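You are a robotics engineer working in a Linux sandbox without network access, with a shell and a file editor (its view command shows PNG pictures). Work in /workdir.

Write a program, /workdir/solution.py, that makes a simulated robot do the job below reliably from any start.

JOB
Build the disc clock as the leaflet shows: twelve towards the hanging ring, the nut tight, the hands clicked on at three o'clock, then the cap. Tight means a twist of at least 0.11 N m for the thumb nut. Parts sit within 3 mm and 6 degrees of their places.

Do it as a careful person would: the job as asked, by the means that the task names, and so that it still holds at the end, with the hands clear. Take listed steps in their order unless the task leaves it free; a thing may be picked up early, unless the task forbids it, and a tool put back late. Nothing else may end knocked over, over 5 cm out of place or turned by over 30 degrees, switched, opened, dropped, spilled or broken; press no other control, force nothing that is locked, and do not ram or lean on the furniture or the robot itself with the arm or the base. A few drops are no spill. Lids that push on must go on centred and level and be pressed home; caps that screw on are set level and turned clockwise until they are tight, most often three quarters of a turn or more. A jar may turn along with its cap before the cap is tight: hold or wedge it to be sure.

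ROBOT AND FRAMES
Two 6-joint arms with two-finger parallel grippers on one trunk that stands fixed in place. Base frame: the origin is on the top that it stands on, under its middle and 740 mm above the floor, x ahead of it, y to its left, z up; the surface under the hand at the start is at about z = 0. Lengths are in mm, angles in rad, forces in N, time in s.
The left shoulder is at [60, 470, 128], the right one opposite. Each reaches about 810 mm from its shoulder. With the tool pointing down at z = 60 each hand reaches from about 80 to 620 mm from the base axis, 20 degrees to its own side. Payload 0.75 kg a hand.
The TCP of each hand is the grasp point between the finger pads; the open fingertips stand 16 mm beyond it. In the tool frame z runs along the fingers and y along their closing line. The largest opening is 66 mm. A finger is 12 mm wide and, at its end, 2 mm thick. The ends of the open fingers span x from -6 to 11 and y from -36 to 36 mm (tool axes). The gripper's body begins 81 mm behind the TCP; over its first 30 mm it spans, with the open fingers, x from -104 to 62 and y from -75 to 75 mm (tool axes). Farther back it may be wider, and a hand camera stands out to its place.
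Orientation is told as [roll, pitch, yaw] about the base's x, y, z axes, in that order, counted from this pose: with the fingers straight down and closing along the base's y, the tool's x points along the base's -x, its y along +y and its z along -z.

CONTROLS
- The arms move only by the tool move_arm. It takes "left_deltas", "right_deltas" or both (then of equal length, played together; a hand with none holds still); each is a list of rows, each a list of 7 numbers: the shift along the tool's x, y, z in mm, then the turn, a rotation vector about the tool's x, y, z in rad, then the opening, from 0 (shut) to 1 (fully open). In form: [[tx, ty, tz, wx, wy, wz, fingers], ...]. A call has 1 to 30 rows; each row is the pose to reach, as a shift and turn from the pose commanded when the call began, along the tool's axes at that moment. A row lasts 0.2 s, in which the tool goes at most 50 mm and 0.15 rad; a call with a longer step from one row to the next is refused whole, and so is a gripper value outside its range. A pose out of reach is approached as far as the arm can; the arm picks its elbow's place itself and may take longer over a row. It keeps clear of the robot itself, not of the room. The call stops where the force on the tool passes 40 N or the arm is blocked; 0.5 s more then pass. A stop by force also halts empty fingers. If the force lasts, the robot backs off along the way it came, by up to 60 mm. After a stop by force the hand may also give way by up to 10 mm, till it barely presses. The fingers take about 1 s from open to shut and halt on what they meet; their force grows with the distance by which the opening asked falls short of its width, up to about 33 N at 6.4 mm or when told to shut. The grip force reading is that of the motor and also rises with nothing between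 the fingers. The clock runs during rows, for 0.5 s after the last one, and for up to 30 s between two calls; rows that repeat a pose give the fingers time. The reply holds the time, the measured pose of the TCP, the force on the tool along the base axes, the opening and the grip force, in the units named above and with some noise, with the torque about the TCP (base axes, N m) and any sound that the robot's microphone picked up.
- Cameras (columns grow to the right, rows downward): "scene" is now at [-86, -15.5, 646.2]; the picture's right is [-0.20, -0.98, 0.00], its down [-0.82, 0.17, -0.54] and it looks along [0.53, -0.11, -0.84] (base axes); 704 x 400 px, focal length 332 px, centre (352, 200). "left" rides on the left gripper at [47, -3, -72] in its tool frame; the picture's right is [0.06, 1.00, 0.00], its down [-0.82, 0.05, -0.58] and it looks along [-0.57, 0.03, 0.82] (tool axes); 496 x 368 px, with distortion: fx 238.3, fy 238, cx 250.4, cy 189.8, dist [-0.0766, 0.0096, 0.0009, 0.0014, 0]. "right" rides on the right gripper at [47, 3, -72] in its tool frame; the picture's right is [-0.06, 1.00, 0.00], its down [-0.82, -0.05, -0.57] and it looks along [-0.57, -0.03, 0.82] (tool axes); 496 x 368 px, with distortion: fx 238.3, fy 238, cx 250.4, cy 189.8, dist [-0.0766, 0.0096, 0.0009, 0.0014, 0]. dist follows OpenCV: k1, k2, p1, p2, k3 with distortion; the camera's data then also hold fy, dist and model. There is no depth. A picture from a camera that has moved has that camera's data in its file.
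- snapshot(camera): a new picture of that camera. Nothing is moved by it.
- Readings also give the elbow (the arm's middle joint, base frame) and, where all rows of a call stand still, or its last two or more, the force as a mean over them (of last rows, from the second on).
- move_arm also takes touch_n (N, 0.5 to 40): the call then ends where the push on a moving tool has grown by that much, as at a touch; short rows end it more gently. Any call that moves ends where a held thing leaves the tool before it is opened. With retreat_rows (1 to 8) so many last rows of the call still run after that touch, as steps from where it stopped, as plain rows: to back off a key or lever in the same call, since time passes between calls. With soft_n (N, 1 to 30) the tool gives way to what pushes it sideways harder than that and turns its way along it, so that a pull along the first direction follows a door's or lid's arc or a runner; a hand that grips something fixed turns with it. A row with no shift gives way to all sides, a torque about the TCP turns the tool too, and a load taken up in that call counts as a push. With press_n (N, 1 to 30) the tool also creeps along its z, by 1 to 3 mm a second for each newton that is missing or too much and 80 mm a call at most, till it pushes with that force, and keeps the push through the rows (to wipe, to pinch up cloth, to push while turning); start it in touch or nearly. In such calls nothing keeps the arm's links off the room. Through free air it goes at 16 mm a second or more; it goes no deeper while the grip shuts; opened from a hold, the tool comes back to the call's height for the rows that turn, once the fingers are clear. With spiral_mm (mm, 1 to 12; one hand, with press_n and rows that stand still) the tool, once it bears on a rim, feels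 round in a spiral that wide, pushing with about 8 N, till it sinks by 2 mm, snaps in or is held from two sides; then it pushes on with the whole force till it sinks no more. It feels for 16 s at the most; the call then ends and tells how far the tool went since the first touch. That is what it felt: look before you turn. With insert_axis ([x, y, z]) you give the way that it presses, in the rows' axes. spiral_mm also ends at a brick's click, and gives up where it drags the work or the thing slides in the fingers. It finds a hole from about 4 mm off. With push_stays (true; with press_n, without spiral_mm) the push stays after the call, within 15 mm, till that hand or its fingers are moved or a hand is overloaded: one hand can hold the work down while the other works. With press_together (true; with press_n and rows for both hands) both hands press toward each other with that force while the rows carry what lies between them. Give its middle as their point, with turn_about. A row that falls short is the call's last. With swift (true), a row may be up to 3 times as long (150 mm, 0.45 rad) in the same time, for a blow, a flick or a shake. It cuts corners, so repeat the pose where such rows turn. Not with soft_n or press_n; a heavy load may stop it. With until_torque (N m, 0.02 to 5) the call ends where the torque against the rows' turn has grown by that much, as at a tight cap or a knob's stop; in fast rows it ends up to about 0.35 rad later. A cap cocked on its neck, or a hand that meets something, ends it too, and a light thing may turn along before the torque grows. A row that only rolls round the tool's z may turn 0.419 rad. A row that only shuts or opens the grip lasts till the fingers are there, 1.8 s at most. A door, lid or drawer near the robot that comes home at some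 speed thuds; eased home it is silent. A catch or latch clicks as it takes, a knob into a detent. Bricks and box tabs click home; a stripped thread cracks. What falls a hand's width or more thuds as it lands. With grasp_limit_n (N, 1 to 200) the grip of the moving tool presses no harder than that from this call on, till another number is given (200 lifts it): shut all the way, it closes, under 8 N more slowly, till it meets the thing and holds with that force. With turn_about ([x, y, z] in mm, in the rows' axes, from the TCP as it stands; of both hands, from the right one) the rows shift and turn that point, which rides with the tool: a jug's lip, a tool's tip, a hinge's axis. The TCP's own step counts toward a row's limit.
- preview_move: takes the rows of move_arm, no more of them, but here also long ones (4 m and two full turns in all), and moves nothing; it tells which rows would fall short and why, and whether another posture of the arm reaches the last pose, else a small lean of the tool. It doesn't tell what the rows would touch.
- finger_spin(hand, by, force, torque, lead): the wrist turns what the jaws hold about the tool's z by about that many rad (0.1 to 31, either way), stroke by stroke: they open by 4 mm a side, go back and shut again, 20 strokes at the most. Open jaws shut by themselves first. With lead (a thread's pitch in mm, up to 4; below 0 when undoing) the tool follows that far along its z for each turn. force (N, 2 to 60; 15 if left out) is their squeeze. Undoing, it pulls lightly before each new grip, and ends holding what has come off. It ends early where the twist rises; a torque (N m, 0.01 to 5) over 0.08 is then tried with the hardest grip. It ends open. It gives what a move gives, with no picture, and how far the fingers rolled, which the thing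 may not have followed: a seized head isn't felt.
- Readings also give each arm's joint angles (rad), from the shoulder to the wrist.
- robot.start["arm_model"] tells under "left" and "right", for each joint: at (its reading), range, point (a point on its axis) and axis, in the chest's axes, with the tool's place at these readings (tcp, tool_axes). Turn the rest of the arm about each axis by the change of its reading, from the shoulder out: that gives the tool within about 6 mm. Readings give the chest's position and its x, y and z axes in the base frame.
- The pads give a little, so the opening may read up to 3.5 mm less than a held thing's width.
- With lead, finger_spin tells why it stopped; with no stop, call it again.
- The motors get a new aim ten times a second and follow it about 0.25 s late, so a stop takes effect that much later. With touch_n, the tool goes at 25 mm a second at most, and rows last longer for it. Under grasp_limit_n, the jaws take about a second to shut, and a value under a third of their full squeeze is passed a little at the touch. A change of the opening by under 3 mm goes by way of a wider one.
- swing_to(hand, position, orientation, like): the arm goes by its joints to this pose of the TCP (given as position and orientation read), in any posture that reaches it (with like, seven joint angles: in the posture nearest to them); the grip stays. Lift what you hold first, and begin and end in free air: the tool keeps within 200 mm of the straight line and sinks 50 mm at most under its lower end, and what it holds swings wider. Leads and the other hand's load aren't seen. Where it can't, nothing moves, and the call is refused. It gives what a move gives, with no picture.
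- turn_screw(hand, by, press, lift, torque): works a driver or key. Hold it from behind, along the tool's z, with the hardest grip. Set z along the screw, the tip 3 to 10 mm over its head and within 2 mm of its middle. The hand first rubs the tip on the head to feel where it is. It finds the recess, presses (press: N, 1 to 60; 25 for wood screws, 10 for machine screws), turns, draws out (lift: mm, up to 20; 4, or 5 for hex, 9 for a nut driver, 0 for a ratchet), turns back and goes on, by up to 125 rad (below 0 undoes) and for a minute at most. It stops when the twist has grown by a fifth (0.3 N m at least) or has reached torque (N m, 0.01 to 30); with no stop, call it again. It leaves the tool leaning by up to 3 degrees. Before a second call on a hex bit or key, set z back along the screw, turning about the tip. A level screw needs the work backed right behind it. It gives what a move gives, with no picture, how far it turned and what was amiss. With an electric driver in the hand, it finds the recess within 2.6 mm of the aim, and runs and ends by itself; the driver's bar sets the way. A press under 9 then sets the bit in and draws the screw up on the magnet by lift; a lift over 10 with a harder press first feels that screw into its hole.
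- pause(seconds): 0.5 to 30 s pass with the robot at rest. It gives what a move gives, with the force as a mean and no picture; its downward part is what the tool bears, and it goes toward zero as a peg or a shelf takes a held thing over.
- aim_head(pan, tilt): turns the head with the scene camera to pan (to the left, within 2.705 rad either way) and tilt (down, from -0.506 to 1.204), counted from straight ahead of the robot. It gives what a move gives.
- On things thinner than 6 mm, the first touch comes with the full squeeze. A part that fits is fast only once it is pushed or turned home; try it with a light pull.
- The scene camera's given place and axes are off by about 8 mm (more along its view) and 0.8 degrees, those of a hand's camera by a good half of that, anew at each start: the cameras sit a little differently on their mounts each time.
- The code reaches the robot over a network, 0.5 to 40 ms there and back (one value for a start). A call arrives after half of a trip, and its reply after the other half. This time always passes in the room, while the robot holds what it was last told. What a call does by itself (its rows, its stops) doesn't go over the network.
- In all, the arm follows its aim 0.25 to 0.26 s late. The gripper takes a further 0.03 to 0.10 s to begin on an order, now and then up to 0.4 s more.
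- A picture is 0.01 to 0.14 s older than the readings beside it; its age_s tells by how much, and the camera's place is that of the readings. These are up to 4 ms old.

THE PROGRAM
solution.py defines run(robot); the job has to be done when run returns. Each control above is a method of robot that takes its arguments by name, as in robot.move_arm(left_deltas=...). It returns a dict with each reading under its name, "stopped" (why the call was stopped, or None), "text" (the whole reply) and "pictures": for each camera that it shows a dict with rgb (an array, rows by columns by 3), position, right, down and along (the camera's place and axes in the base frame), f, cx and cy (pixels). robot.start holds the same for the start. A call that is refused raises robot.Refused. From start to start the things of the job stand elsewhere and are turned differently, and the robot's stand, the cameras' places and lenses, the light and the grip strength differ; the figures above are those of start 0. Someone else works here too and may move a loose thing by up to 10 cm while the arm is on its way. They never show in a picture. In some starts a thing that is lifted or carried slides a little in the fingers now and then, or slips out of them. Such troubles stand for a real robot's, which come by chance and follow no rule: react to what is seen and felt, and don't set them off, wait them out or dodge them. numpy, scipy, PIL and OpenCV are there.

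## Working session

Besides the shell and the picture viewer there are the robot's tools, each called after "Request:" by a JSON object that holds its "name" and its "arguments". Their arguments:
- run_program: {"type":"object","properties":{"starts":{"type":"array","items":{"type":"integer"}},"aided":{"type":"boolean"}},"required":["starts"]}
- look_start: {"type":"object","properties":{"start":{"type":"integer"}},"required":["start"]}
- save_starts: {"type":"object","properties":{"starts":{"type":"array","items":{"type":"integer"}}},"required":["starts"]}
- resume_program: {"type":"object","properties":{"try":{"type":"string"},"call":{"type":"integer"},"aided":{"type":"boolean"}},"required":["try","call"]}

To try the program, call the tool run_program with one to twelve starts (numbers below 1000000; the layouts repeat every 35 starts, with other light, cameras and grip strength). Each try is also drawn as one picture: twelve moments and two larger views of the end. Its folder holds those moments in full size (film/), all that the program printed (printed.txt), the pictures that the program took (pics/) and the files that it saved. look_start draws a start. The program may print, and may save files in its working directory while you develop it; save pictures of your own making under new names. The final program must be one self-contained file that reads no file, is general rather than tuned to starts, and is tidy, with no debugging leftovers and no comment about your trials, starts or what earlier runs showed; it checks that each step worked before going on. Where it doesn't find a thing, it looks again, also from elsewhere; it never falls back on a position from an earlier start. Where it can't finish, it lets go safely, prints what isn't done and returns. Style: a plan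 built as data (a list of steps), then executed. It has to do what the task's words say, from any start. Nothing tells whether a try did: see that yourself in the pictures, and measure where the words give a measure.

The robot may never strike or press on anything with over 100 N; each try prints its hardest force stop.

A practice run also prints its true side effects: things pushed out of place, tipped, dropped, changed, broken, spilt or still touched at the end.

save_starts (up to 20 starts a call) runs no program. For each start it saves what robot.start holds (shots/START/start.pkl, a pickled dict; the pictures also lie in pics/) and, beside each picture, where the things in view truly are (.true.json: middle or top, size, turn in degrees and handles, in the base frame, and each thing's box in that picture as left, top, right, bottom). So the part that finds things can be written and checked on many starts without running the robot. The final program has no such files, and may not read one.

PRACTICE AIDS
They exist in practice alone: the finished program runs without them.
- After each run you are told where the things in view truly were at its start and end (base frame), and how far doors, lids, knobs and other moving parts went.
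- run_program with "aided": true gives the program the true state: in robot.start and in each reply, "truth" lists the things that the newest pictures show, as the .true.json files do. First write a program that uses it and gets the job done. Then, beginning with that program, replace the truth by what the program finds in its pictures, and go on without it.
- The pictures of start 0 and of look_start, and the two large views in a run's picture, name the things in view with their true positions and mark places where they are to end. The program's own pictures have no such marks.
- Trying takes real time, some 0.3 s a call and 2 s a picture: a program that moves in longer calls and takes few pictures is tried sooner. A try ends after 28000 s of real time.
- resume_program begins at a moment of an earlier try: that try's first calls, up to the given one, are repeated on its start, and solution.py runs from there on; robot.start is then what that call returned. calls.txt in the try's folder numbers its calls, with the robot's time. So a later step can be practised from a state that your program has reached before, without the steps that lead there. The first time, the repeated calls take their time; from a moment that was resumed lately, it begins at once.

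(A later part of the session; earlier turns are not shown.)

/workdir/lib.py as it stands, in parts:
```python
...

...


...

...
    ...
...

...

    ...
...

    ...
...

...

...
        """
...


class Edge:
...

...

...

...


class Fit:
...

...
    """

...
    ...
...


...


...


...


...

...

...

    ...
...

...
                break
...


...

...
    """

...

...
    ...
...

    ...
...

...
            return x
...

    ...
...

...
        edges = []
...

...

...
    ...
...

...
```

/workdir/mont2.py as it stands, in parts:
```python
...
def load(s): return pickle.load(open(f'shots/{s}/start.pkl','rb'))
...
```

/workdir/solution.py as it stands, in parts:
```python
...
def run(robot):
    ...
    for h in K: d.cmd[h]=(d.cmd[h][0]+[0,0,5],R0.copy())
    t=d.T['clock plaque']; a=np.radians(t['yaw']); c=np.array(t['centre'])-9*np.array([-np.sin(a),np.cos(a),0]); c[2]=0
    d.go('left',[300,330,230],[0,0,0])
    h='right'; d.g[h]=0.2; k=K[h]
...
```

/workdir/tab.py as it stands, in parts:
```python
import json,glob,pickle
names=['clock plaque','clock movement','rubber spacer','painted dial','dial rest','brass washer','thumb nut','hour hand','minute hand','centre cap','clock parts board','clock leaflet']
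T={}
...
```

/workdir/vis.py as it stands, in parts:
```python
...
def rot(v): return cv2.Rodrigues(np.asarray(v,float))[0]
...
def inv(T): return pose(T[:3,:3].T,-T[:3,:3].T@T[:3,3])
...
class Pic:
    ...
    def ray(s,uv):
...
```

```bash
cd /workdir
python3 - <<'E'
from vis import *
import pickle
L,MV,st=pickle.load(open('runs/006_start4/log.pkl','rb')); pic=Pic(L[9][2]); R=rot([-0.4689,-0.4981,1.5742])
def nrm(a,b): return unit(np.cross(R@pic.ray(np.array(a,float)),R@pic.ray(np.array(b,float))))
print('outer',unit(np.cross(nrm((246,136),(130,196)),nrm((159,142),(130,152)))))
print('back',unit(np.cross(nrm((249,187),(247,230)),nrm((167,164),(145,230)))))
E
mkdir -p src; cat > src/a_geometry.py <<'E'
"""Builds the disc clock with a two-armed robot.

The head camera tells roughly where things lie. The hand cameras fit outlines to
their pictures, which locates each part and at the same time calibrates the arms
against the plaque and the parts board. PLAN, at the end, lists the steps.
Lengths are in mm and angles in rad. A frame is a 4 x 4 matrix.
"""
import cv2
import numpy as np
from scipy.spatial.transform import Rotation

DEG = np.pi / 180
UP = np.array([0.0, 0.0, 1.0])
FINGERS_DOWN = np.diag([-1.0, 1.0, -1.0])


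class Trouble(Exception):
    """Something did not work out; the text says what."""


# ---------------------------------------------------------------- geometry

def turn(vector):
    return cv2.Rodrigues(np.asarray(vector, float))[0]


def turn_vector(matrix):
    return Rotation.from_matrix(matrix).as_rotvec()


def frame(position=(0, 0, 0), rotation=np.eye(3)):
    result = np.eye(4)
    result[:3, :3], result[:3, 3] = rotation, position
    return result


def level_frame(position, yaw=0.0):
    return frame(position, turn(UP * yaw))


def tool_frame(position, yaw):
    """The frame of a tool that points straight down."""
    return frame(position, turn(UP * yaw) @ FINGERS_DOWN)


def inverse(a):
    return frame(-a[:3, :3].T @ a[:3, 3], a[:3, :3].T)


def placed(a, points):
    return np.asarray(points, float) @ a[:3, :3].T + a[:3, 3]


def shifted(a, shift):
    return frame(a[:3, 3] + shift, a[:3, :3])


def nudged(a, step):
    """Frame a, shifted by step[:3] and turned about its origin by step[3:]."""
    return frame(a[:3, 3] + step[:3], turn(step[3:]) @ a[:3, :3])


def difference(a, b):
    """The step that nudges frame a onto frame b."""
    return np.r_[b[:3, 3] - a[:3, 3], turn_vector(b[:3, :3] @ a[:3, :3].T)]


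def length(vector):
    return float(np.linalg.norm(vector))


def unit(vectors):
    vectors = np.asarray(vectors, float)
    return vectors / np.maximum(np.linalg.norm(vectors, axis=-1, keepdims=True), 1e-9)


def wrapped(angle, period=2 * np.pi):
    return (angle + period / 2) % period - period / 2


def heading(a):
    """The direction of the frame's x axis, seen from above."""
    return float(np.arctan2(a[1, 0], a[0, 0]))


def tool_yaw(a):
    return float(np.arctan2(-a[1, 0], -a[0, 0]))


def lean(a):
    """The angle between the frame's z axis and the vertical."""
    return float(np.arccos(min(1.0, abs(a[2, 2]))))


def bearing(angle):
    return np.array([np.cos(angle), np.sin(angle), 0.0])


def circle(radius, count):
    """Points and outward normals of a circle."""
    angles = (np.arange(count) + 0.5) * 2 * np.pi / count
    normals = np.c_[np.cos(angles), np.sin(angles)]
    return radius * normals, normals


def square(half, corner, spacing):
    """Points and outward normals of a square with round corners."""
    count = round(2 * (half - corner) / spacing)
    along = ((np.arange(count) + 0.5) / count * 2 - 1) * (half - corner)
    count = max(1, round(corner * np.pi / 2 / spacing))
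    angles = (np.arange(count) + 0.5) / count * np.pi / 2
    arc = np.c_[np.cos(angles), np.sin(angles)]
    points = np.r_[np.c_[np.full_like(along, half), along], half - corner + corner * arc]
    normals = np.r_[np.tile([1.0, 0.0], (len(along), 1)), arc]
    quarters = [turn(UP * k * np.pi / 2)[:2, :2] for k in range(4)]
    return np.vstack([points @ q.T for q in quarters]), np.vstack([normals @ q.T for q in quarters])


def at_height(points, height):
    return np.c_[points, np.broadcast_to(height, len(points))]
E
cat > src/b_picture.py <<'E'


# ---------------------------------------------------------------- pictures

FINGER_END = 16.0                    # how far the fingertips stand beyond the TCP
FINGER_FRONT, FINGER_BACK = 8.45, -1.5   # the ends of a fingertip along the tool's x


def brightness(colours):
    return np.log(colours.mean(-1) + 8)


def darkness(colours):
    return -brightness(colours)


def purpleness(colours):
    return ((colours[..., 0] + colours[..., 2]) / 2 - colours[..., 1]) / (colours.mean(-1) + 10)


def warmth(colours):
    return (colours[..., 0] - colours[..., 2]) / (colours.mean(-1) + 10)


class Picture:
    """A camera's picture with its lens. Its true frame, camera, is set by the survey."""

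    def __init__(self, name, data, width=None):
        self.name, self.width = name, width
        self.rgb = np.asarray(data["rgb"], np.float32)
        self.focal = np.array([data["f"], data.get("fy", data["f"])])
        self.centre = np.array([data["cx"], data["cy"]])
        self.distortion = np.array(data.get("dist", np.zeros(5)), float)
        axes = np.c_[data["right"], data["down"], data["along"]]
        self.read = frame(data["position"], Rotation.from_matrix(axes).as_matrix())
        self.camera = self.read
        self.tool = None
        self.clear = np.zeros(self.rgb.shape[:2], np.uint8)
        self.clear[3:-3, 3:-3] = 1

    def pixels(self, points):
        """Where points, given in the camera's frame, show in the picture."""
        depth = np.maximum(points[..., 2], 1e-3)
        x, y = points[..., 0] / depth, points[..., 1] / depth
        r2 = np.minimum(x * x + y * y, 2.6)
        k1, k2, p1, p2, k3 = self.distortion
        gain = 1 + r2 * (k1 + r2 * (k2 + r2 * k3))
        bent = np.stack([x * gain + 2 * p1 * x * y + p2 * (r2 + 2 * x * x),
                         y * gain + p1 * (r2 + 2 * y * y) + 2 * p2 * x * y], -1)
        return np.clip(bent * self.focal + self.centre, -2e4, 2e4)

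    def project(self, points):
        """Where points, given in the base frame, show in the picture."""
        return self.pixels(placed(inverse(self.camera), points))

    def colours(self, pixels):
        pixels = np.asarray(pixels, np.float32)
        grid = pixels if pixels.ndim == 3 else pixels[None]
        found = cv2.remap(self.rgb, grid, None, cv2.INTER_LINEAR, borderMode=cv2.BORDER_REPLICATE)
        return found if pixels.ndim == 3 else found[0]

    def shows(self, pixels):
        """Which pixels lie in the picture and are not hidden."""
        rows, columns = self.clear.shape
        index = np.rint(pixels).astype(int)
        return self.clear[np.clip(index[..., 1], 0, rows - 1), np.clip(index[..., 0], 0, columns - 1)] > 0

    def hide(self, polygon, margin=2):
        corners = [np.rint(polygon).astype(np.int32)]
        cv2.fillPoly(self.clear, corners, 0)
        cv2.polylines(self.clear, corners, True, 0, 2 * margin + 1)

    def hide_fingers(self, mount):
        """Marks what the fingers and their carriage cover; mount is the camera in the tool's frame."""
        view = inverse(mount)
        for side in (-1, 1):
            front = np.array([FINGER_FRONT, side * self.width / 2, FINGER_END])
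            back = np.array([FINGER_BACK, side * self.width / 2, FINGER_END])
            outer = front + [6.0, side * 24.0, -46.0]
            edge = self.pixels(placed(view, [outer + [0, side * 60, 0], outer, front, back,
                                             back + [-11.0, side * 1.0, -62.0]]))
            far = self.centre[0] + side * 900
            self.hide(np.r_[edge, [[edge[-1, 0], 600], [far, 600], [far, edge[0, 1]]]])

    def trace(self, pixels, normals, quality, contrast, reach):
        """Follows each outward normal to where quality drops most.

        Returns the edge's pixels, to a fraction, and which of them are good.
        """
        steps = np.arange(-reach - 3, reach + 3.01, 0.5)
        line = pixels[:, None] + normals[:, None] * steps[:, None]
        across = np.c_[-normals[:, 1], normals[:, 0]][:, None] * 0.8
        profile = (self.colours(line - across) + self.colours(line) + self.colours(line + across)) / 3
        value = quality(profile)
        drop = value[:, 2:-10] - value[:, 10:-2]
        drop = drop + 0.5 * (value[:, 4:-8] - value[:, 8:-4])
        seen = self.shows(line)
        drop[~(seen[:, 2:-10] & seen[:, 10:-2])] = 0
        best = (drop * (1 - 0.3 * (steps[6:-6] / reach) ** 2)).argmax(1)
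        each = np.arange(len(pixels))
        window = profile[each[:, None], best[:, None] + np.arange(1, 12)]
        inside, outside = window[:, :2].mean(1), window[:, -2:].mean(1)
        step = inside - outside
        share = ((window - outside[:, None]) * step[:, None]).sum(-1) / ((step * step).sum(-1)[:, None] + 1e-6)
        share = np.clip(share, -0.2, 1.2)
        offset = (share.sum(1) - (share[:, 0] + share[:, -1]) / 2) / 2 - 2.5
        good = (drop[each, best] > 1.3 * contrast) & (np.abs(offset) < 1.5)
        return pixels + normals * (steps[best + 6] + offset)[:, None], good


class Edge:
    """A stretch of outline: points and outward normals in a thing's own frame."""

    def __init__(self, points, normals, quality, contrast, noise=0.5, tangents=None):
        self.points = np.asarray(points, float).reshape(-1, 3)
        self.normals = np.asarray(normals, float).reshape(-1, 3)
        self.tangents = np.cross(UP, self.normals) if tangents is None else np.asarray(tangents, float)
        self.quality, self.contrast, self.noise = quality, contrast, noise

    def find(self, picture, view, reach):
        """Looks for the edge around where view (thing to camera) puts it."""
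        points = placed(view, self.points)
        pixels = picture.pixels(points)
        use = picture.shows(pixels) & (points[:, 2] > 20)
        self.expected = int(use.sum())
        self.used, self.found, self.across = np.zeros((0, 3)), np.zeros((0, 2)), np.zeros((0, 2))
        if self.expected:
            points, pixels, axes = points[use], pixels[use], view[:3, :3].T
            along = unit(picture.pixels(points + 0.2 * self.tangents[use] @ axes) - pixels)
            across = np.c_[-along[:, 1], along[:, 0]]
            outward = picture.pixels(points + 0.2 * self.normals[use] @ axes) - pixels
            across *= np.sign((outward * across).sum(1))[:, None]
            found, good = picture.trace(pixels, across, self.quality, self.contrast, reach)
            self.used, self.found, self.across = self.points[use][good], found[good], across[good]

    def misses(self, picture, view):
        return ((picture.pixels(placed(view, self.used)) - self.found) * self.across).sum(1)


class Fit:
    """Adjusts parameters, from a guess and its covariance, until outlines lie on a picture's edges.

    views(x) gives, by name, each thing's frame in the camera's; outline(name, view) gives its edges.
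    """

    def __init__(self, picture, views, outline, guess, covariance, reaches):
        x, prior = guess.copy(), np.linalg.inv(covariance)
        nudges = np.diag(np.sqrt(np.diag(covariance)) * 1e-3)
        for reach in reaches:
            now = views(x)
            self.edges = [(name, edge) for name, view in now.items() for edge in outline(name, view)]
            for name, edge in self.edges:
                edge.find(picture, now[name], reach)
            noise = np.concatenate([np.full(len(edge.used), edge.noise) for _, edge in self.edges])
            start, misses = x.copy(), self.misses(picture, now)
            slopes = np.array([(self.misses(picture, views(x + d)) - misses) / d.sum() for d in nudges]).T
            for width in np.geomspace(reach, max(0.35, reach / 6), 6):
                left = misses + slopes @ (x - start)
                weights = 1 / (1 + (left / width) ** 2) ** 2 / (noise * max(1.0, reach / 3)) ** 2
                information = prior + slopes.T @ (slopes * weights[:, None])
                x = x - np.linalg.solve(information, prior @ (x - guess) + slopes.T @ (weights * left))
        self.x, self.covariance = x, np.linalg.inv(information)
        self.surprise = float((x - guess) @ prior @ (x - guess))
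        now = views(x)
        self.hits, self.expected = dict.fromkeys(now, 0), dict.fromkeys(now, 0)
        for name, edge in self.edges:
            self.hits[name] += int((np.abs(edge.misses(picture, now[name])) < 0.9).sum())
            self.expected[name] += edge.expected

    def misses(self, picture, views):
        return np.concatenate([edge.misses(picture, views[name]) for name, edge in self.edges])

    def share(self, name):
        """The part of a thing's visible outline that was found in place."""
        return self.hits[name] / max(self.expected[name], 1)


def facing(view, points, normals):
    """Which walls of an upright prism face the camera."""
    eye = inverse(view)[:3, 3]
    return ((eye[:2] - points) * normals).sum(1) > 0


def silhouette(view, shape, foot, top, quality, contrast, noise=0.5, with_foot=True):
    """The edge of an upright prism against its background."""
    points, normals = shape
    near = facing(view, points, normals)
    use = np.ones(len(points), bool) if with_foot else ~near
    return Edge(at_height(points, np.where(near, foot, top))[use], at_height(normals, 0)[use],
                quality, contrast, noise)
E
cat > src/c_survey.py <<'E'


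# ---------------------------------------------------------------- calibration

JOINTS = [0, 1, 3, 4, 5, 6]          # the readings list seven joints, of which the third is fixed
PLAQUE_HALF, PLAQUE_TOP = 74.7, 20.0
BOARD_HALF, BOARD_TOP = 104.8, 9.0
LANDMARKS = {
    "plaque": (square(PLAQUE_HALF, 22.0, 4.0), PLAQUE_TOP, purpleness, 0.12),
    "board": (square(BOARD_HALF, 5.0, 5.0), BOARD_TOP, warmth, 0.14),
}


def read_tool(reply, side):
    orientation = Rotation.from_euler("xyz", reply[side + "_orientation"]).as_matrix()
    return frame(reply[side + "_position"], orientation @ FINGERS_DOWN)


class Chain:
    """An arm's kinematics, as its motors see them."""

    def __init__(self, start, side):
        model = start["arm_model"][side]
        chest = frame(start["chest position"], np.array(start["chest axes"]).T)
        self.zero = np.array(model["at"])[JOINTS]
        self.limits = np.array(model["range"])[JOINTS]
        self.points = placed(chest, np.array(model["point"])[JOINTS])
        self.axes = unit(np.array(model["axis"])[JOINTS] @ chest[:3, :3].T)
        self.tool = chest @ frame(model["tcp"], Rotation.from_matrix(np.array(model["tool_axes"]).T).as_matrix())
        self.shoulder = self.points[1]

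    def links(self, joints):
        """How each link has moved since the model's posture."""
        moved, result = np.eye(4), []
        for axis, point, angle in zip(self.axes, self.points, joints - self.zero):
            rotation = turn(axis * angle)
            moved = moved @ frame(point - rotation @ point, rotation)
            result.append(moved)
        return np.array(result)

    def forward(self, joints):
        return self.links(joints)[-1] @ self.tool

    def jacobian(self, joints):
        """The tool's frame, and how it shifts and turns with each joint."""
        links = self.links(joints)
        tool = links[-1] @ self.tool
        axes = np.einsum("nij,nj->ni", links[:, :3, :3], self.axes)
        points = np.einsum("nij,nj->ni", links[:, :3, :3], self.points) + links[:, :3, 3]
        return tool, np.r_[np.cross(axes, tool[:3, 3] - points).T, axes.T]

    def solve(self, goal, joints):
        """The posture near joints that comes closest to goal."""
        weights = np.repeat([1.0, 300.0], 3)
        for _ in range(40):
            tool, slopes = self.jacobian(joints)
            error, slopes = difference(tool, goal) * weights, slopes * weights[:, None]
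            if length(error) < 0.005:
                break
            step = np.linalg.solve(slopes.T @ slopes + (1 + 10 * length(error)) * np.eye(6), slopes.T @ error)
            joints = joints + step * min(1.0, 0.4 / max(np.abs(step).max(), 1e-9))
            joints[2] = max(joints[2], 0.2)
        return joints


class Survey:
    """A Kalman filter over all that links the readings to the room.

    For each arm it holds six joint offsets, two sags and the hand camera's shift and turn on its
    mount; for the head camera its shift and turn; for plaque and board their x, y and heading.
    """

    ARM_DOUBT = np.r_[np.array([0.7, 1, 1, 2, 2, 2.5, 0.7, 0.7]) * DEG, [4.0] * 3, [0.4 * DEG] * 3]
    BLOCKS = {"left": ARM_DOUBT, "right": ARM_DOUBT, "scene": np.repeat([7.0, 0.8 * DEG], 3),
              "plaque": np.ones(3), "board": np.ones(3)}

    def __init__(self, start):
        ends = np.cumsum([len(doubt) for doubt in self.BLOCKS.values()])
        self.index = {name: np.arange(end - len(doubt), end) for (name, doubt), end in zip(self.BLOCKS.items(), ends)}
        self.x = np.zeros(ends[-1])
        self.covariance = np.diag(np.concatenate(list(self.BLOCKS.values())) ** 2)
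        self.chains = {side: Chain(start, side) for side in ("left", "right")}
        self.given_mounts = {side: inverse(read_tool(start, side)) @ Picture(side, start["pictures"][side]).read
                             for side in self.chains}
        self.last_joints = {side: chain.zero for side, chain in self.chains.items()}
        self.known = set()

    def offsets(self, side, joints, x=None):
        """How far the links stand from what the motors read."""
        own = (self.x if x is None else x)[self.index[side]]
        levers = self.chains[side].jacobian(joints)[1][2, 1:3] / [400, 300]
        return own[:6] + np.r_[0, own[6:8] * levers, 0, 0, 0]

    def tool(self, side, joints, x=None):
        return self.chains[side].forward(joints + self.offsets(side, joints, x))

    def joints_for(self, side, goal, near):
        true = self.chains[side].solve(goal, near + self.offsets(side, near))
        return true - self.offsets(side, true - self.offsets(side, true))

    def mount(self, side, x=None):
        return nudged(self.given_mounts[side], (self.x if x is None else x)[self.index[side]][8:])

    def place(self, name, x=None):
        own = (self.x if x is None else x)[self.index[name]]
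        return level_frame([own[0], own[1], 0], own[2])

    def camera(self, picture, x=None):
        if picture.name == "scene":
            return nudged(picture.read, (self.x if x is None else x)[self.index["scene"]])
        return self.tool(picture.name, picture.joints, x) @ self.mount(picture.name, x)

    def loosen(self, name, doubt):
        index = self.index[name][:len(doubt)]
        self.covariance[index, index] += np.square(doubt)

    def reset(self, name, place, shift_doubt, turn_doubt):
        """Takes a landmark to be about at place, whatever was known of it."""
        index = self.index[name]
        self.x[index] = place[0, 3], place[1, 3], heading(place)
        self.covariance[index], self.covariance[:, index] = 0, 0
        self.loosen(name, [shift_doubt, shift_doubt, turn_doubt])
        self.known.add(name)

    def fit(self, picture, index, views, outline, reaches):
        """Fits the states at index to the picture, without taking the result over."""
        def whole(part):
            x = self.x.copy()
            x[index] = part
            return x
        return Fit(picture, lambda part: views(whole(part)), outline, self.x[index],
                   self.covariance[np.ix_(index, index)], reaches)

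    def accept(self, index, fit):
        before = self.covariance[np.ix_(index, index)]
        gain = np.linalg.solve(before, self.covariance[index]).T
        self.x = self.x + gain @ (fit.x - self.x[index])
        self.covariance = self.covariance + gain @ (fit.covariance - before) @ gain.T
        self.covariance = (self.covariance + self.covariance.T) / 2

    def register(self, picture, joints=None):
        """Gives the picture its frames as far as they are known."""
        if joints is not None:
            side = picture.name
            picture.joints = self.chains[side].solve(picture.read @ inverse(self.given_mounts[side]), joints)
            picture.tool = self.tool(side, picture.joints)
            picture.hide_fingers(self.mount(side))
        picture.camera = self.camera(picture)

    def measure_fingers(self, picture):
        """Finds where the camera sits from the fingertips in its picture. Tells whether that worked."""
        side = picture.name
        edges = []
        for sign in (-1, 1):
            front = np.array([FINGER_FRONT, sign * picture.width / 2, FINGER_END])
            back = np.array([FINGER_BACK, sign * picture.width / 2, FINGER_END])
            for origin, end, normal, spots in (
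                    (front, back, [0, -sign, 0], np.linspace(0.2, 0.8, 10)),
                    (front, front + [1.3, sign * 5.2, -10], [1, 0, 0], np.linspace(0.4, 1.4, 10)),
                    (back, back + [-1.8, sign * 0.1, -10], [0, -sign, 0], np.linspace(0.2, 1.2, 10))):
                edges.append(Edge(origin + spots[:, None] * (end - origin), [normal] * 10, darkness, 0.25,
                                  tangents=[unit(end - origin)] * 10))
        index = self.index[side][8:]
        fit = self.fit(picture, index, lambda x: {"fingers": inverse(self.mount(side, x))},
                       lambda name, view: edges, (30, 16, 8, 4, 2, 2))
        if fit.share("fingers") > 0.75:
            self.accept(index, fit)
        return fit.share("fingers") > 0.75

    def sight_landmarks(self, picture):
        """Corrects everything by the landmarks in the picture. Returns those that were not in place."""
        if picture.name != "scene":
            travelled = length((picture.joints - self.last_joints[picture.name])[:5])
            self.last_joints[picture.name] = picture.joints
            self.loosen(picture.name, np.full(6, (0.02 + 0.1 * min(travelled, 1.0) ** 0.5) * DEG))

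        def outline(name, view):
            shape, top, quality, contrast = LANDMARKS[name]
            return [silhouette(view, shape, 0, top, quality, contrast, 0.8, with_foot=picture.name == "scene")]

        names, missing = sorted(self.known), []
        while names:
            index = np.concatenate([self.index[name] for name in [picture.name] + names])

            def views(x):
                room = inverse(self.camera(picture, x))
                return {name: room @ self.place(name, x) for name in names}
            fit = self.fit(picture, index, views, outline, self.reaches(picture, index, views))
            worst = min(names, key=lambda name: fit.share(name) if fit.hits[name] >= 10 else 0)
            if fit.share(worst) > 0.45 and fit.hits[worst] >= 10:
                self.accept(index, fit)
                break
            names.remove(worst)
            if fit.expected[worst] >= 30:
                missing.append(worst)
        picture.landmarks = {name: fit.hits[name] for name in names}
        picture.camera = self.camera(picture)
        if picture.name != "scene":
            picture.tool = self.tool(picture.name, picture.joints)
        return missing

    def reaches(self, picture, index, views):
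        """Search widths in pixels, from what the present doubt calls for down to the finest."""
        root = np.linalg.cholesky(self.covariance[np.ix_(index, index)])
        corners = np.array([[a, b, 10.0] for a in (-70, 70) for b in (-70, 70)])

        def spots(x):
            return np.concatenate([placed(view, corners) for view in views(x).values()])
        middle, spread = spots(self.x), 0
        for column in root.T:
            x = self.x.copy()
            x[index] += column
            spread = spread + ((spots(x) - middle) ** 2).sum(1)
        widest = 3 * np.median(np.sqrt(spread) / np.linalg.norm(middle, axis=1)) * picture.focal[0]
        return [reach for reach in (40, 24, 14) if reach < 1.7 * widest] + [8, 4, 2, 2]
E
cat > build.py <<'E'
import glob,sys
parts=sorted(glob.glob('/workdir/src/*.py'))
text=''.join(open(p).read() for p in parts)
open('/workdir/lib.py','w').write(text)
if 'final' in sys.argv: open('/workdir/solution.py','w').write(text)
E
python3 build.py; cat > dbg.py <<'E'
import pickle,numpy as np,cv2,time
from lib import *
np.set_printoptions(precision=2,suppress=True,linewidth=200)
def truthplace(t):
    a=np.radians(t['yaw']); c=np.array(t['centre'],float)
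    if t['name']=='clock plaque': c=c-9*bearing(a+np.pi/2); c[2]=0; return level_frame(c,a+np.pi/2)
    if t['name']=='clock parts board': c[2]=0; return level_frame(c,a+np.pi/2)
    return level_frame(c,a)
def show(pic,fit=None,sc=2,box=None,gamma=1,mask=True,views=None):
    im=cv2.resize((255*(pic.rgb[:,:,::-1]/255)**gamma).astype('u1'),None,fx=sc,fy=sc,interpolation=cv2.INTER_CUBIC)
    if mask:
        m=cv2.resize(pic.clear,None,fx=sc,fy=sc,interpolation=cv2.INTER_NEAREST)
        cs,_=cv2.findContours(m,cv2.RETR_LIST,cv2.CHAIN_APPROX_SIMPLE); cv2.drawContours(im,cs,-1,(255,128,0),1)
    for f in ([] if fit is None else fit if isinstance(fit,list) else [fit]):
        for n,e in f.edges:
            for a in e.found: cv2.circle(im,tuple(int(v) for v in (a+.5)*sc),1,(0,255,0),-1)
    if box is not None: im=im[max(0,int(box[1]*sc)):int(box[3]*sc),max(0,int(box[0]*sc)):int(box[2]*sc)]
    return im
def tile(ims,cols,out='/workdir/tmp/a.png'):
    H=max(i.shape[0] for i in ims);W=max(i.shape[1] for i in ims)
    ims=[np.pad(i,((0,H-i.shape[0]),(0,W-i.shape[1]),(0,0))) for i in ims]
    while len(ims)%cols: ims.append(ims[0]*0)
    cv2.imwrite(out,np.vstack([np.hstack(ims[i:i+cols]) for i in range(0,len(ims),cols)]))
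def label(im,t): im=np.ascontiguousarray(im); cv2.putText(im,str(t),(3,14),0,.5,(0,0,255),1); return im
E
cat > t1.py <<'E'
from dbg import *
import lib
last=[]
_f=Survey.fit
def f(s,*a): r=_f(s,*a); last.append(r); return r
Survey.fit=f
ims=[];SV={}
for s in (1,4,12):
    L,MV,st=pickle.load(open(f'runs/006_start{s}/log.pkl','rb')); S=Survey(st); T={t['name']:t for t in st['truth']}
    S.reset('plaque',truthplace(T['clock plaque']),.4,.3*DEG); S.reset('board',truthplace(T['clock parts board']),.4,.2*DEG)
    done=set(); SV[s]=[]
    for i,(tag,h,p,r,_) in enumerate(L):
        t=time.time(); pic=Picture(h,p,r.get(h+'_gripper_width'))
        if h!='scene' and h not in done:
            ok=S.measure_fingers(pic); print('fingers',ok,last[-1].share('fingers'),S.x[S.index[h]][8:11])
            if ok: done.add(h)
            if s==4: ims.append(show(pic,last[-1],1.3))
        S.register(pic,None if h=='scene' else np.array(r[h+'_joint angles'])[JOINTS]); c0=pic.camera
        miss=S.sight_landmarks(pic); d=difference(c0,pic.camera); SV[s].append((tag,pic))
        if s==4 or miss: print(s,i,tag,miss,pic.landmarks,last[-1].expected,d[:3],d[3:]/DEG,round(time.time()-t,2))
        if s==4 and i in(0,3,4,6,7,8,44): ims.append(show(pic,last[-1],1.3 if i else .9))
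    for h in('left','right'): x=S.x[S.index[h]]; print(h,x[:8]/DEG,x[8:11],x[11:]/DEG)
    SV[s].append(S)
tile(ims,3); pickle.dump(SV,open('tmp/sv.pkl','wb'))
E
python3 t1.py
```

```text
outer [-0.16350151  0.40443273  0.89983411]
back [0.29560988 0.05064562 0.95396531]
fingers False 0.7333333333333333 [0. 0. 0.]
fingers False 0.6833333333333333 [-3.64 -1.69  0.31]
fingers True 0.7833333333333333 [-6.59 -1.63  2.19]
fingers False 0.75 [0. 0. 0.]
fingers True 0.9833333333333333 [-0.95  3.93  1.01]
left [ 1.71  0.65 -0.1  -2.8  -1.97 -3.08  0.22  0.  ] [-1.44  3.56  0.35] [-0.3   0.51 -0.07]
right [-0.17  0.   -0.07 -0.41  0.58  2.83  0.12  0.18] [-6.58 -2.47  2.13] [-0.65  0.05  0.17]
4 0 scene [] {'board': 122, 'plaque': 138} {'board': 168, 'plaque': 140} [-1.57  3.62 -3.06] [ 0.15  0.79 -0.86] 0.02
fingers False 0.6666666666666666 [0. 0. 0.]
4 1 board [] {'board': 90, 'plaque': 28} {'board': 92, 'plaque': 28} [ 1.14  0.78 -4.74] [1.86 0.64 0.14] 0.08
fingers False 0.6666666666666666 [-1.17 -2.02  2.38]
4 2 board [] {'board': 69} {'board': 71} [ 1.39 -0.22 -0.32] [ 0.1   0.15 -0.03] 0.08
fingers False 0.65 [-1.69 -3.31  3.84]
4 3 board [] {'board': 44} {'board': 46} [ 0.05  0.18 -0.09] [0.05 0.03 0.  ] 0.08
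fingers False 0.6333333333333333 [-1.69 -2.74  4.7 ]
4 4 board [] {'board': 52, 'plaque': 58} {'board': 58, 'plaque': 63} [-4.12  1.05  0.21] [ 0.27  0.28 -0.01] 0.07
fingers True 0.9333333333333333 [-5.77 -0.25  5.95]
4 5 plaque g0.6 [] {'plaque': 68} {'plaque': 68} [ 0.21  0.43 -1.1 ] [-0.    0.   -0.02] 0.09
4 6 plaque g0.36 [] {'plaque': 61} {'plaque': 61} [ 0.17 -0.17  0.06] [-0.03  0.01  0.  ] 0.06
4 7 plaque g0.2 [] {'plaque': 59} {'plaque': 59} [-0.1   0.03  0.06] [0.01 0.01 0.02] 0.06
4 8 plaque g0.0 [] {'plaque': 55} {'plaque': 56} [ 0.09 -0.1  -0.05] [-0.02  0.   -0.01] 0.06
4 9 plaque g1 [] {'plaque': 78} {'plaque': 79} [0.06 0.02 0.01] [ 0.04  0.   -0.  ] 0.06
4 10 plaque w0 1 [] {'plaque': 81} {'plaque': 81} [-0.2  -0.01 -0.01] [0.01 0.03 0.02] 0.06
4 11 plaque w0 -1 [] {'plaque': 77} {'plaque': 79} [0.08 0.06 0.07] [ 0.03 -0.   -0.01] 0.06
4 12 plaque w1 1 [] {'plaque': 77} {'plaque': 77} [ 0.16 -0.04 -0.05] [-0.01 -0.   -0.01] 0.06
4 13 plaque w1 -1 [] {'plaque': 79} {'plaque': 79} [ 0.08 -0.02 -0.01] [ 0.01  0.01 -0.  ] 0.06
4 14 plaque w2 1 [] {'plaque': 78} {'plaque': 78} [ 0.09 -0.15 -0.03] [-0.03  0.   -0.  ] 0.06
4 15 plaque w2 -1 [] {'plaque': 78} {'plaque': 78} [-0.04  0.11  0.05] [ 0.05 -0.01 -0.  ] 0.06
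4 16 plaque w3 1 [] {'plaque': 77} {'plaque': 77} [0.07 0.   0.11] [ 0.02  0.   -0.01] 0.06
4 17 plaque w3 -1 [] {'plaque': 79} {'plaque': 79} [-0.19  0.02 -0.08] [0.   0.02 0.01] 0.06
4 18 plaque w4 1 [] {'plaque': 79} {'plaque': 79} [ 0.1  -0.17 -0.06] [-0.04  0.01 -0.01] 0.06
4 19 plaque w4 -1 [] {'plaque': 77} {'plaque': 77} [-0.04  0.11  0.03] [ 0.04  0.   -0.  ] 0.06
4 20 plaque w5 1 [] {'plaque': 77} {'plaque': 77} [ 0.12 -0.07  0.14] [ 0.   -0.   -0.01] 0.06
4 21 plaque w5 -1 [] {'plaque': 78} {'plaque': 78} [-0.07  0.05 -0.14] [-0.    0.01  0.01] 0.06
4 22 plaque yaw0.8 [] {'plaque': 89} {'plaque': 89} [ 0.03 -0.12  0.03] [-0.04  0.   -0.  ] 0.06
4 23 plaque yaw1.6 [] {'plaque': 76} {'plaque': 76} [ 0.27 -0.06 -0.12] [-0.05 -0.1  -0.02] 0.06
4 24 plaque yaw2.4 [] {'plaque': 89} {'plaque': 89} [ 0.4  -0.12  0.19] [-0.01  0.08 -0.01] 0.06
4 25 plaque yaw3.1 [] {'plaque': 78} {'plaque': 78} [0.06 0.01 0.07] [0.05 0.03 0.01] 0.06
4 26 plaque yaw2.0 [] {'plaque': 76} {'plaque': 76} [-0.05 -0.05 -0.24] [-0.03 -0.    0.02] 0.06
4 27 plaque yaw0 [] {'plaque': 79} {'plaque': 79} [-0.31  0.13  0.04] [0.05 0.05 0.02] 0.06
4 28 plaque yaw-0.8 [] {'board': 58, 'plaque': 88} {'board': 63, 'plaque': 88} [-0.04  0.12  0.  ] [-0.13 -0.06  0.07] 0.04
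4 29 plaque yaw-1.5 [] {'board': 104, 'plaque': 76} {'board': 118, 'plaque': 77} [0.21 0.16 0.02] [ 0.01  0.04 -0.04] 0.04
4 30 plaque yaw0 [] {'plaque': 77} {'plaque': 78} [-0.11 -0.03 -0.01] [-0.01  0.02  0.01] 0.06
4 31 plaque pos [] {'plaque': 71} {'plaque': 71} [-0.22  0.12 -0.04] [0.01 0.   0.02] 0.06
4 32 plaque pos [] {'board': 12, 'plaque': 95} {'board': 12, 'plaque': 95} [ 0.24 -0.2   0.23] [-0.05  0.01 -0.12] 0.04
4 33 plaque pos [] {'plaque': 69} {'plaque': 69} [-0.27  0.26 -0.2 ] [ 0.01 -0.01  0.06] 0.06
4 34 plaque pos [] {'board': 20, 'plaque': 78} {'board': 22, 'plaque': 79} [-0.06  0.38  0.07] [ 0.02 -0.04  0.02] 0.04
fingers False 0.6666666666666666 [0. 0. 0.]
4 35 plaque pos [] {'plaque': 117} {'plaque': 118} [-1.   -1.69  2.51] [-0.94  1.02 -0.69] 0.13
fingers True 0.8666666666666667 [-3.59  1.93 -0.35]
4 36 plaque g0.36 [] {'plaque': 64} {'plaque': 64} [0.21 0.93 0.05] [-0.12  0.07 -0.02] 0.08
4 37 plaque g0.0 [] {'plaque': 57} {'plaque': 57} [ 0.17  0.16 -0.01] [-0.03  0.07 -0.  ] 0.06
4 38 plaque g1 [] {'plaque': 83} {'plaque': 83} [0.05 0.   0.04] [-0.04  0.02  0.01] 0.06
4 39 plaque yaw-1.2 [] {'board': 82, 'plaque': 77} {'board': 84, 'plaque': 77} [-0.48  1.41 -0.33] [-0.33 -0.07 -0.  ] 0.04
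4 40 plaque yaw-2.4 [] {'board': 26, 'plaque': 86} {'board': 43, 'plaque': 86} [0.16 0.2  0.17] [ 0.06  0.06 -0.03] 0.04
4 41 plaque yaw0 [] {'plaque': 81} {'plaque': 81} [-0.1  -0.1  -0.08] [-0.1   0.02 -0.01] 0.06
4 42 plaque yaw1.2 [] {'plaque': 93} {'plaque': 93} [ 0.32  0.13 -0.16] [-0.02 -0.    0.01] 0.06
4 43 plaque yaw0 [] {'plaque': 80} {'plaque': 81} [-0.04  0.02 -0.03] [ 0.01  0.03 -0.01] 0.06
4 44 dial [] {'plaque': 30} {'plaque': 30} [-0.15  0.02 -0.31] [ 0.06  0.04 -0.05] 0.06
4 45 dial [] {'plaque': 21} {'plaque': 21} [-0.05  0.01 -0.04] [ 0.01  0.   -0.01] 0.05
4 46 dial [] {'board': 58, 'plaque': 55} {'board': 69, 'plaque': 56} [-0.39 -0.14  0.43] [-0.15 -0.06 -0.02] 0.04
4 47 dial [] {} {'plaque': 3} [0. 0. 0.] [0. 0. 0.] 0.06
left [ 0.24 -0.47  0.45  1.39 -1.33 -0.84  0.09 -0.23] [-3.61  2.32 -0.48] [ 0.4   0.16 -0.16]
right [-0.24 -0.84  0.78  1.81 -1.39 -0.92 -0.17 -0.09] [-5.85 -0.26  5.51] [-0.31 -0.16  0.18]
fingers True 0.7833333333333333 [-3.75  4.84  1.1 ]
fingers False 0.65 [0. 0. 0.]
12 35 plaque pos ['board'] {'plaque': 102} {'plaque': 102} [ 5.31 -0.64 -8.  ] [-0.15  0.38 -3.06] 0.12
fingers True 0.8833333333333333 [-11.29   0.13   7.69]
left [-0.21 -0.89  0.87  1.1  -1.62 -3.51 -0.02 -0.6 ] [-11.55  -0.47   7.15] [-0.15  0.4  -0.33]
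right [ 0.31 -0.37  0.2  -0.04 -0.53 -1.37 -0.2   0.22] [-3.9   4.59  0.7 ] [-0.25  0.32  0.03]
```

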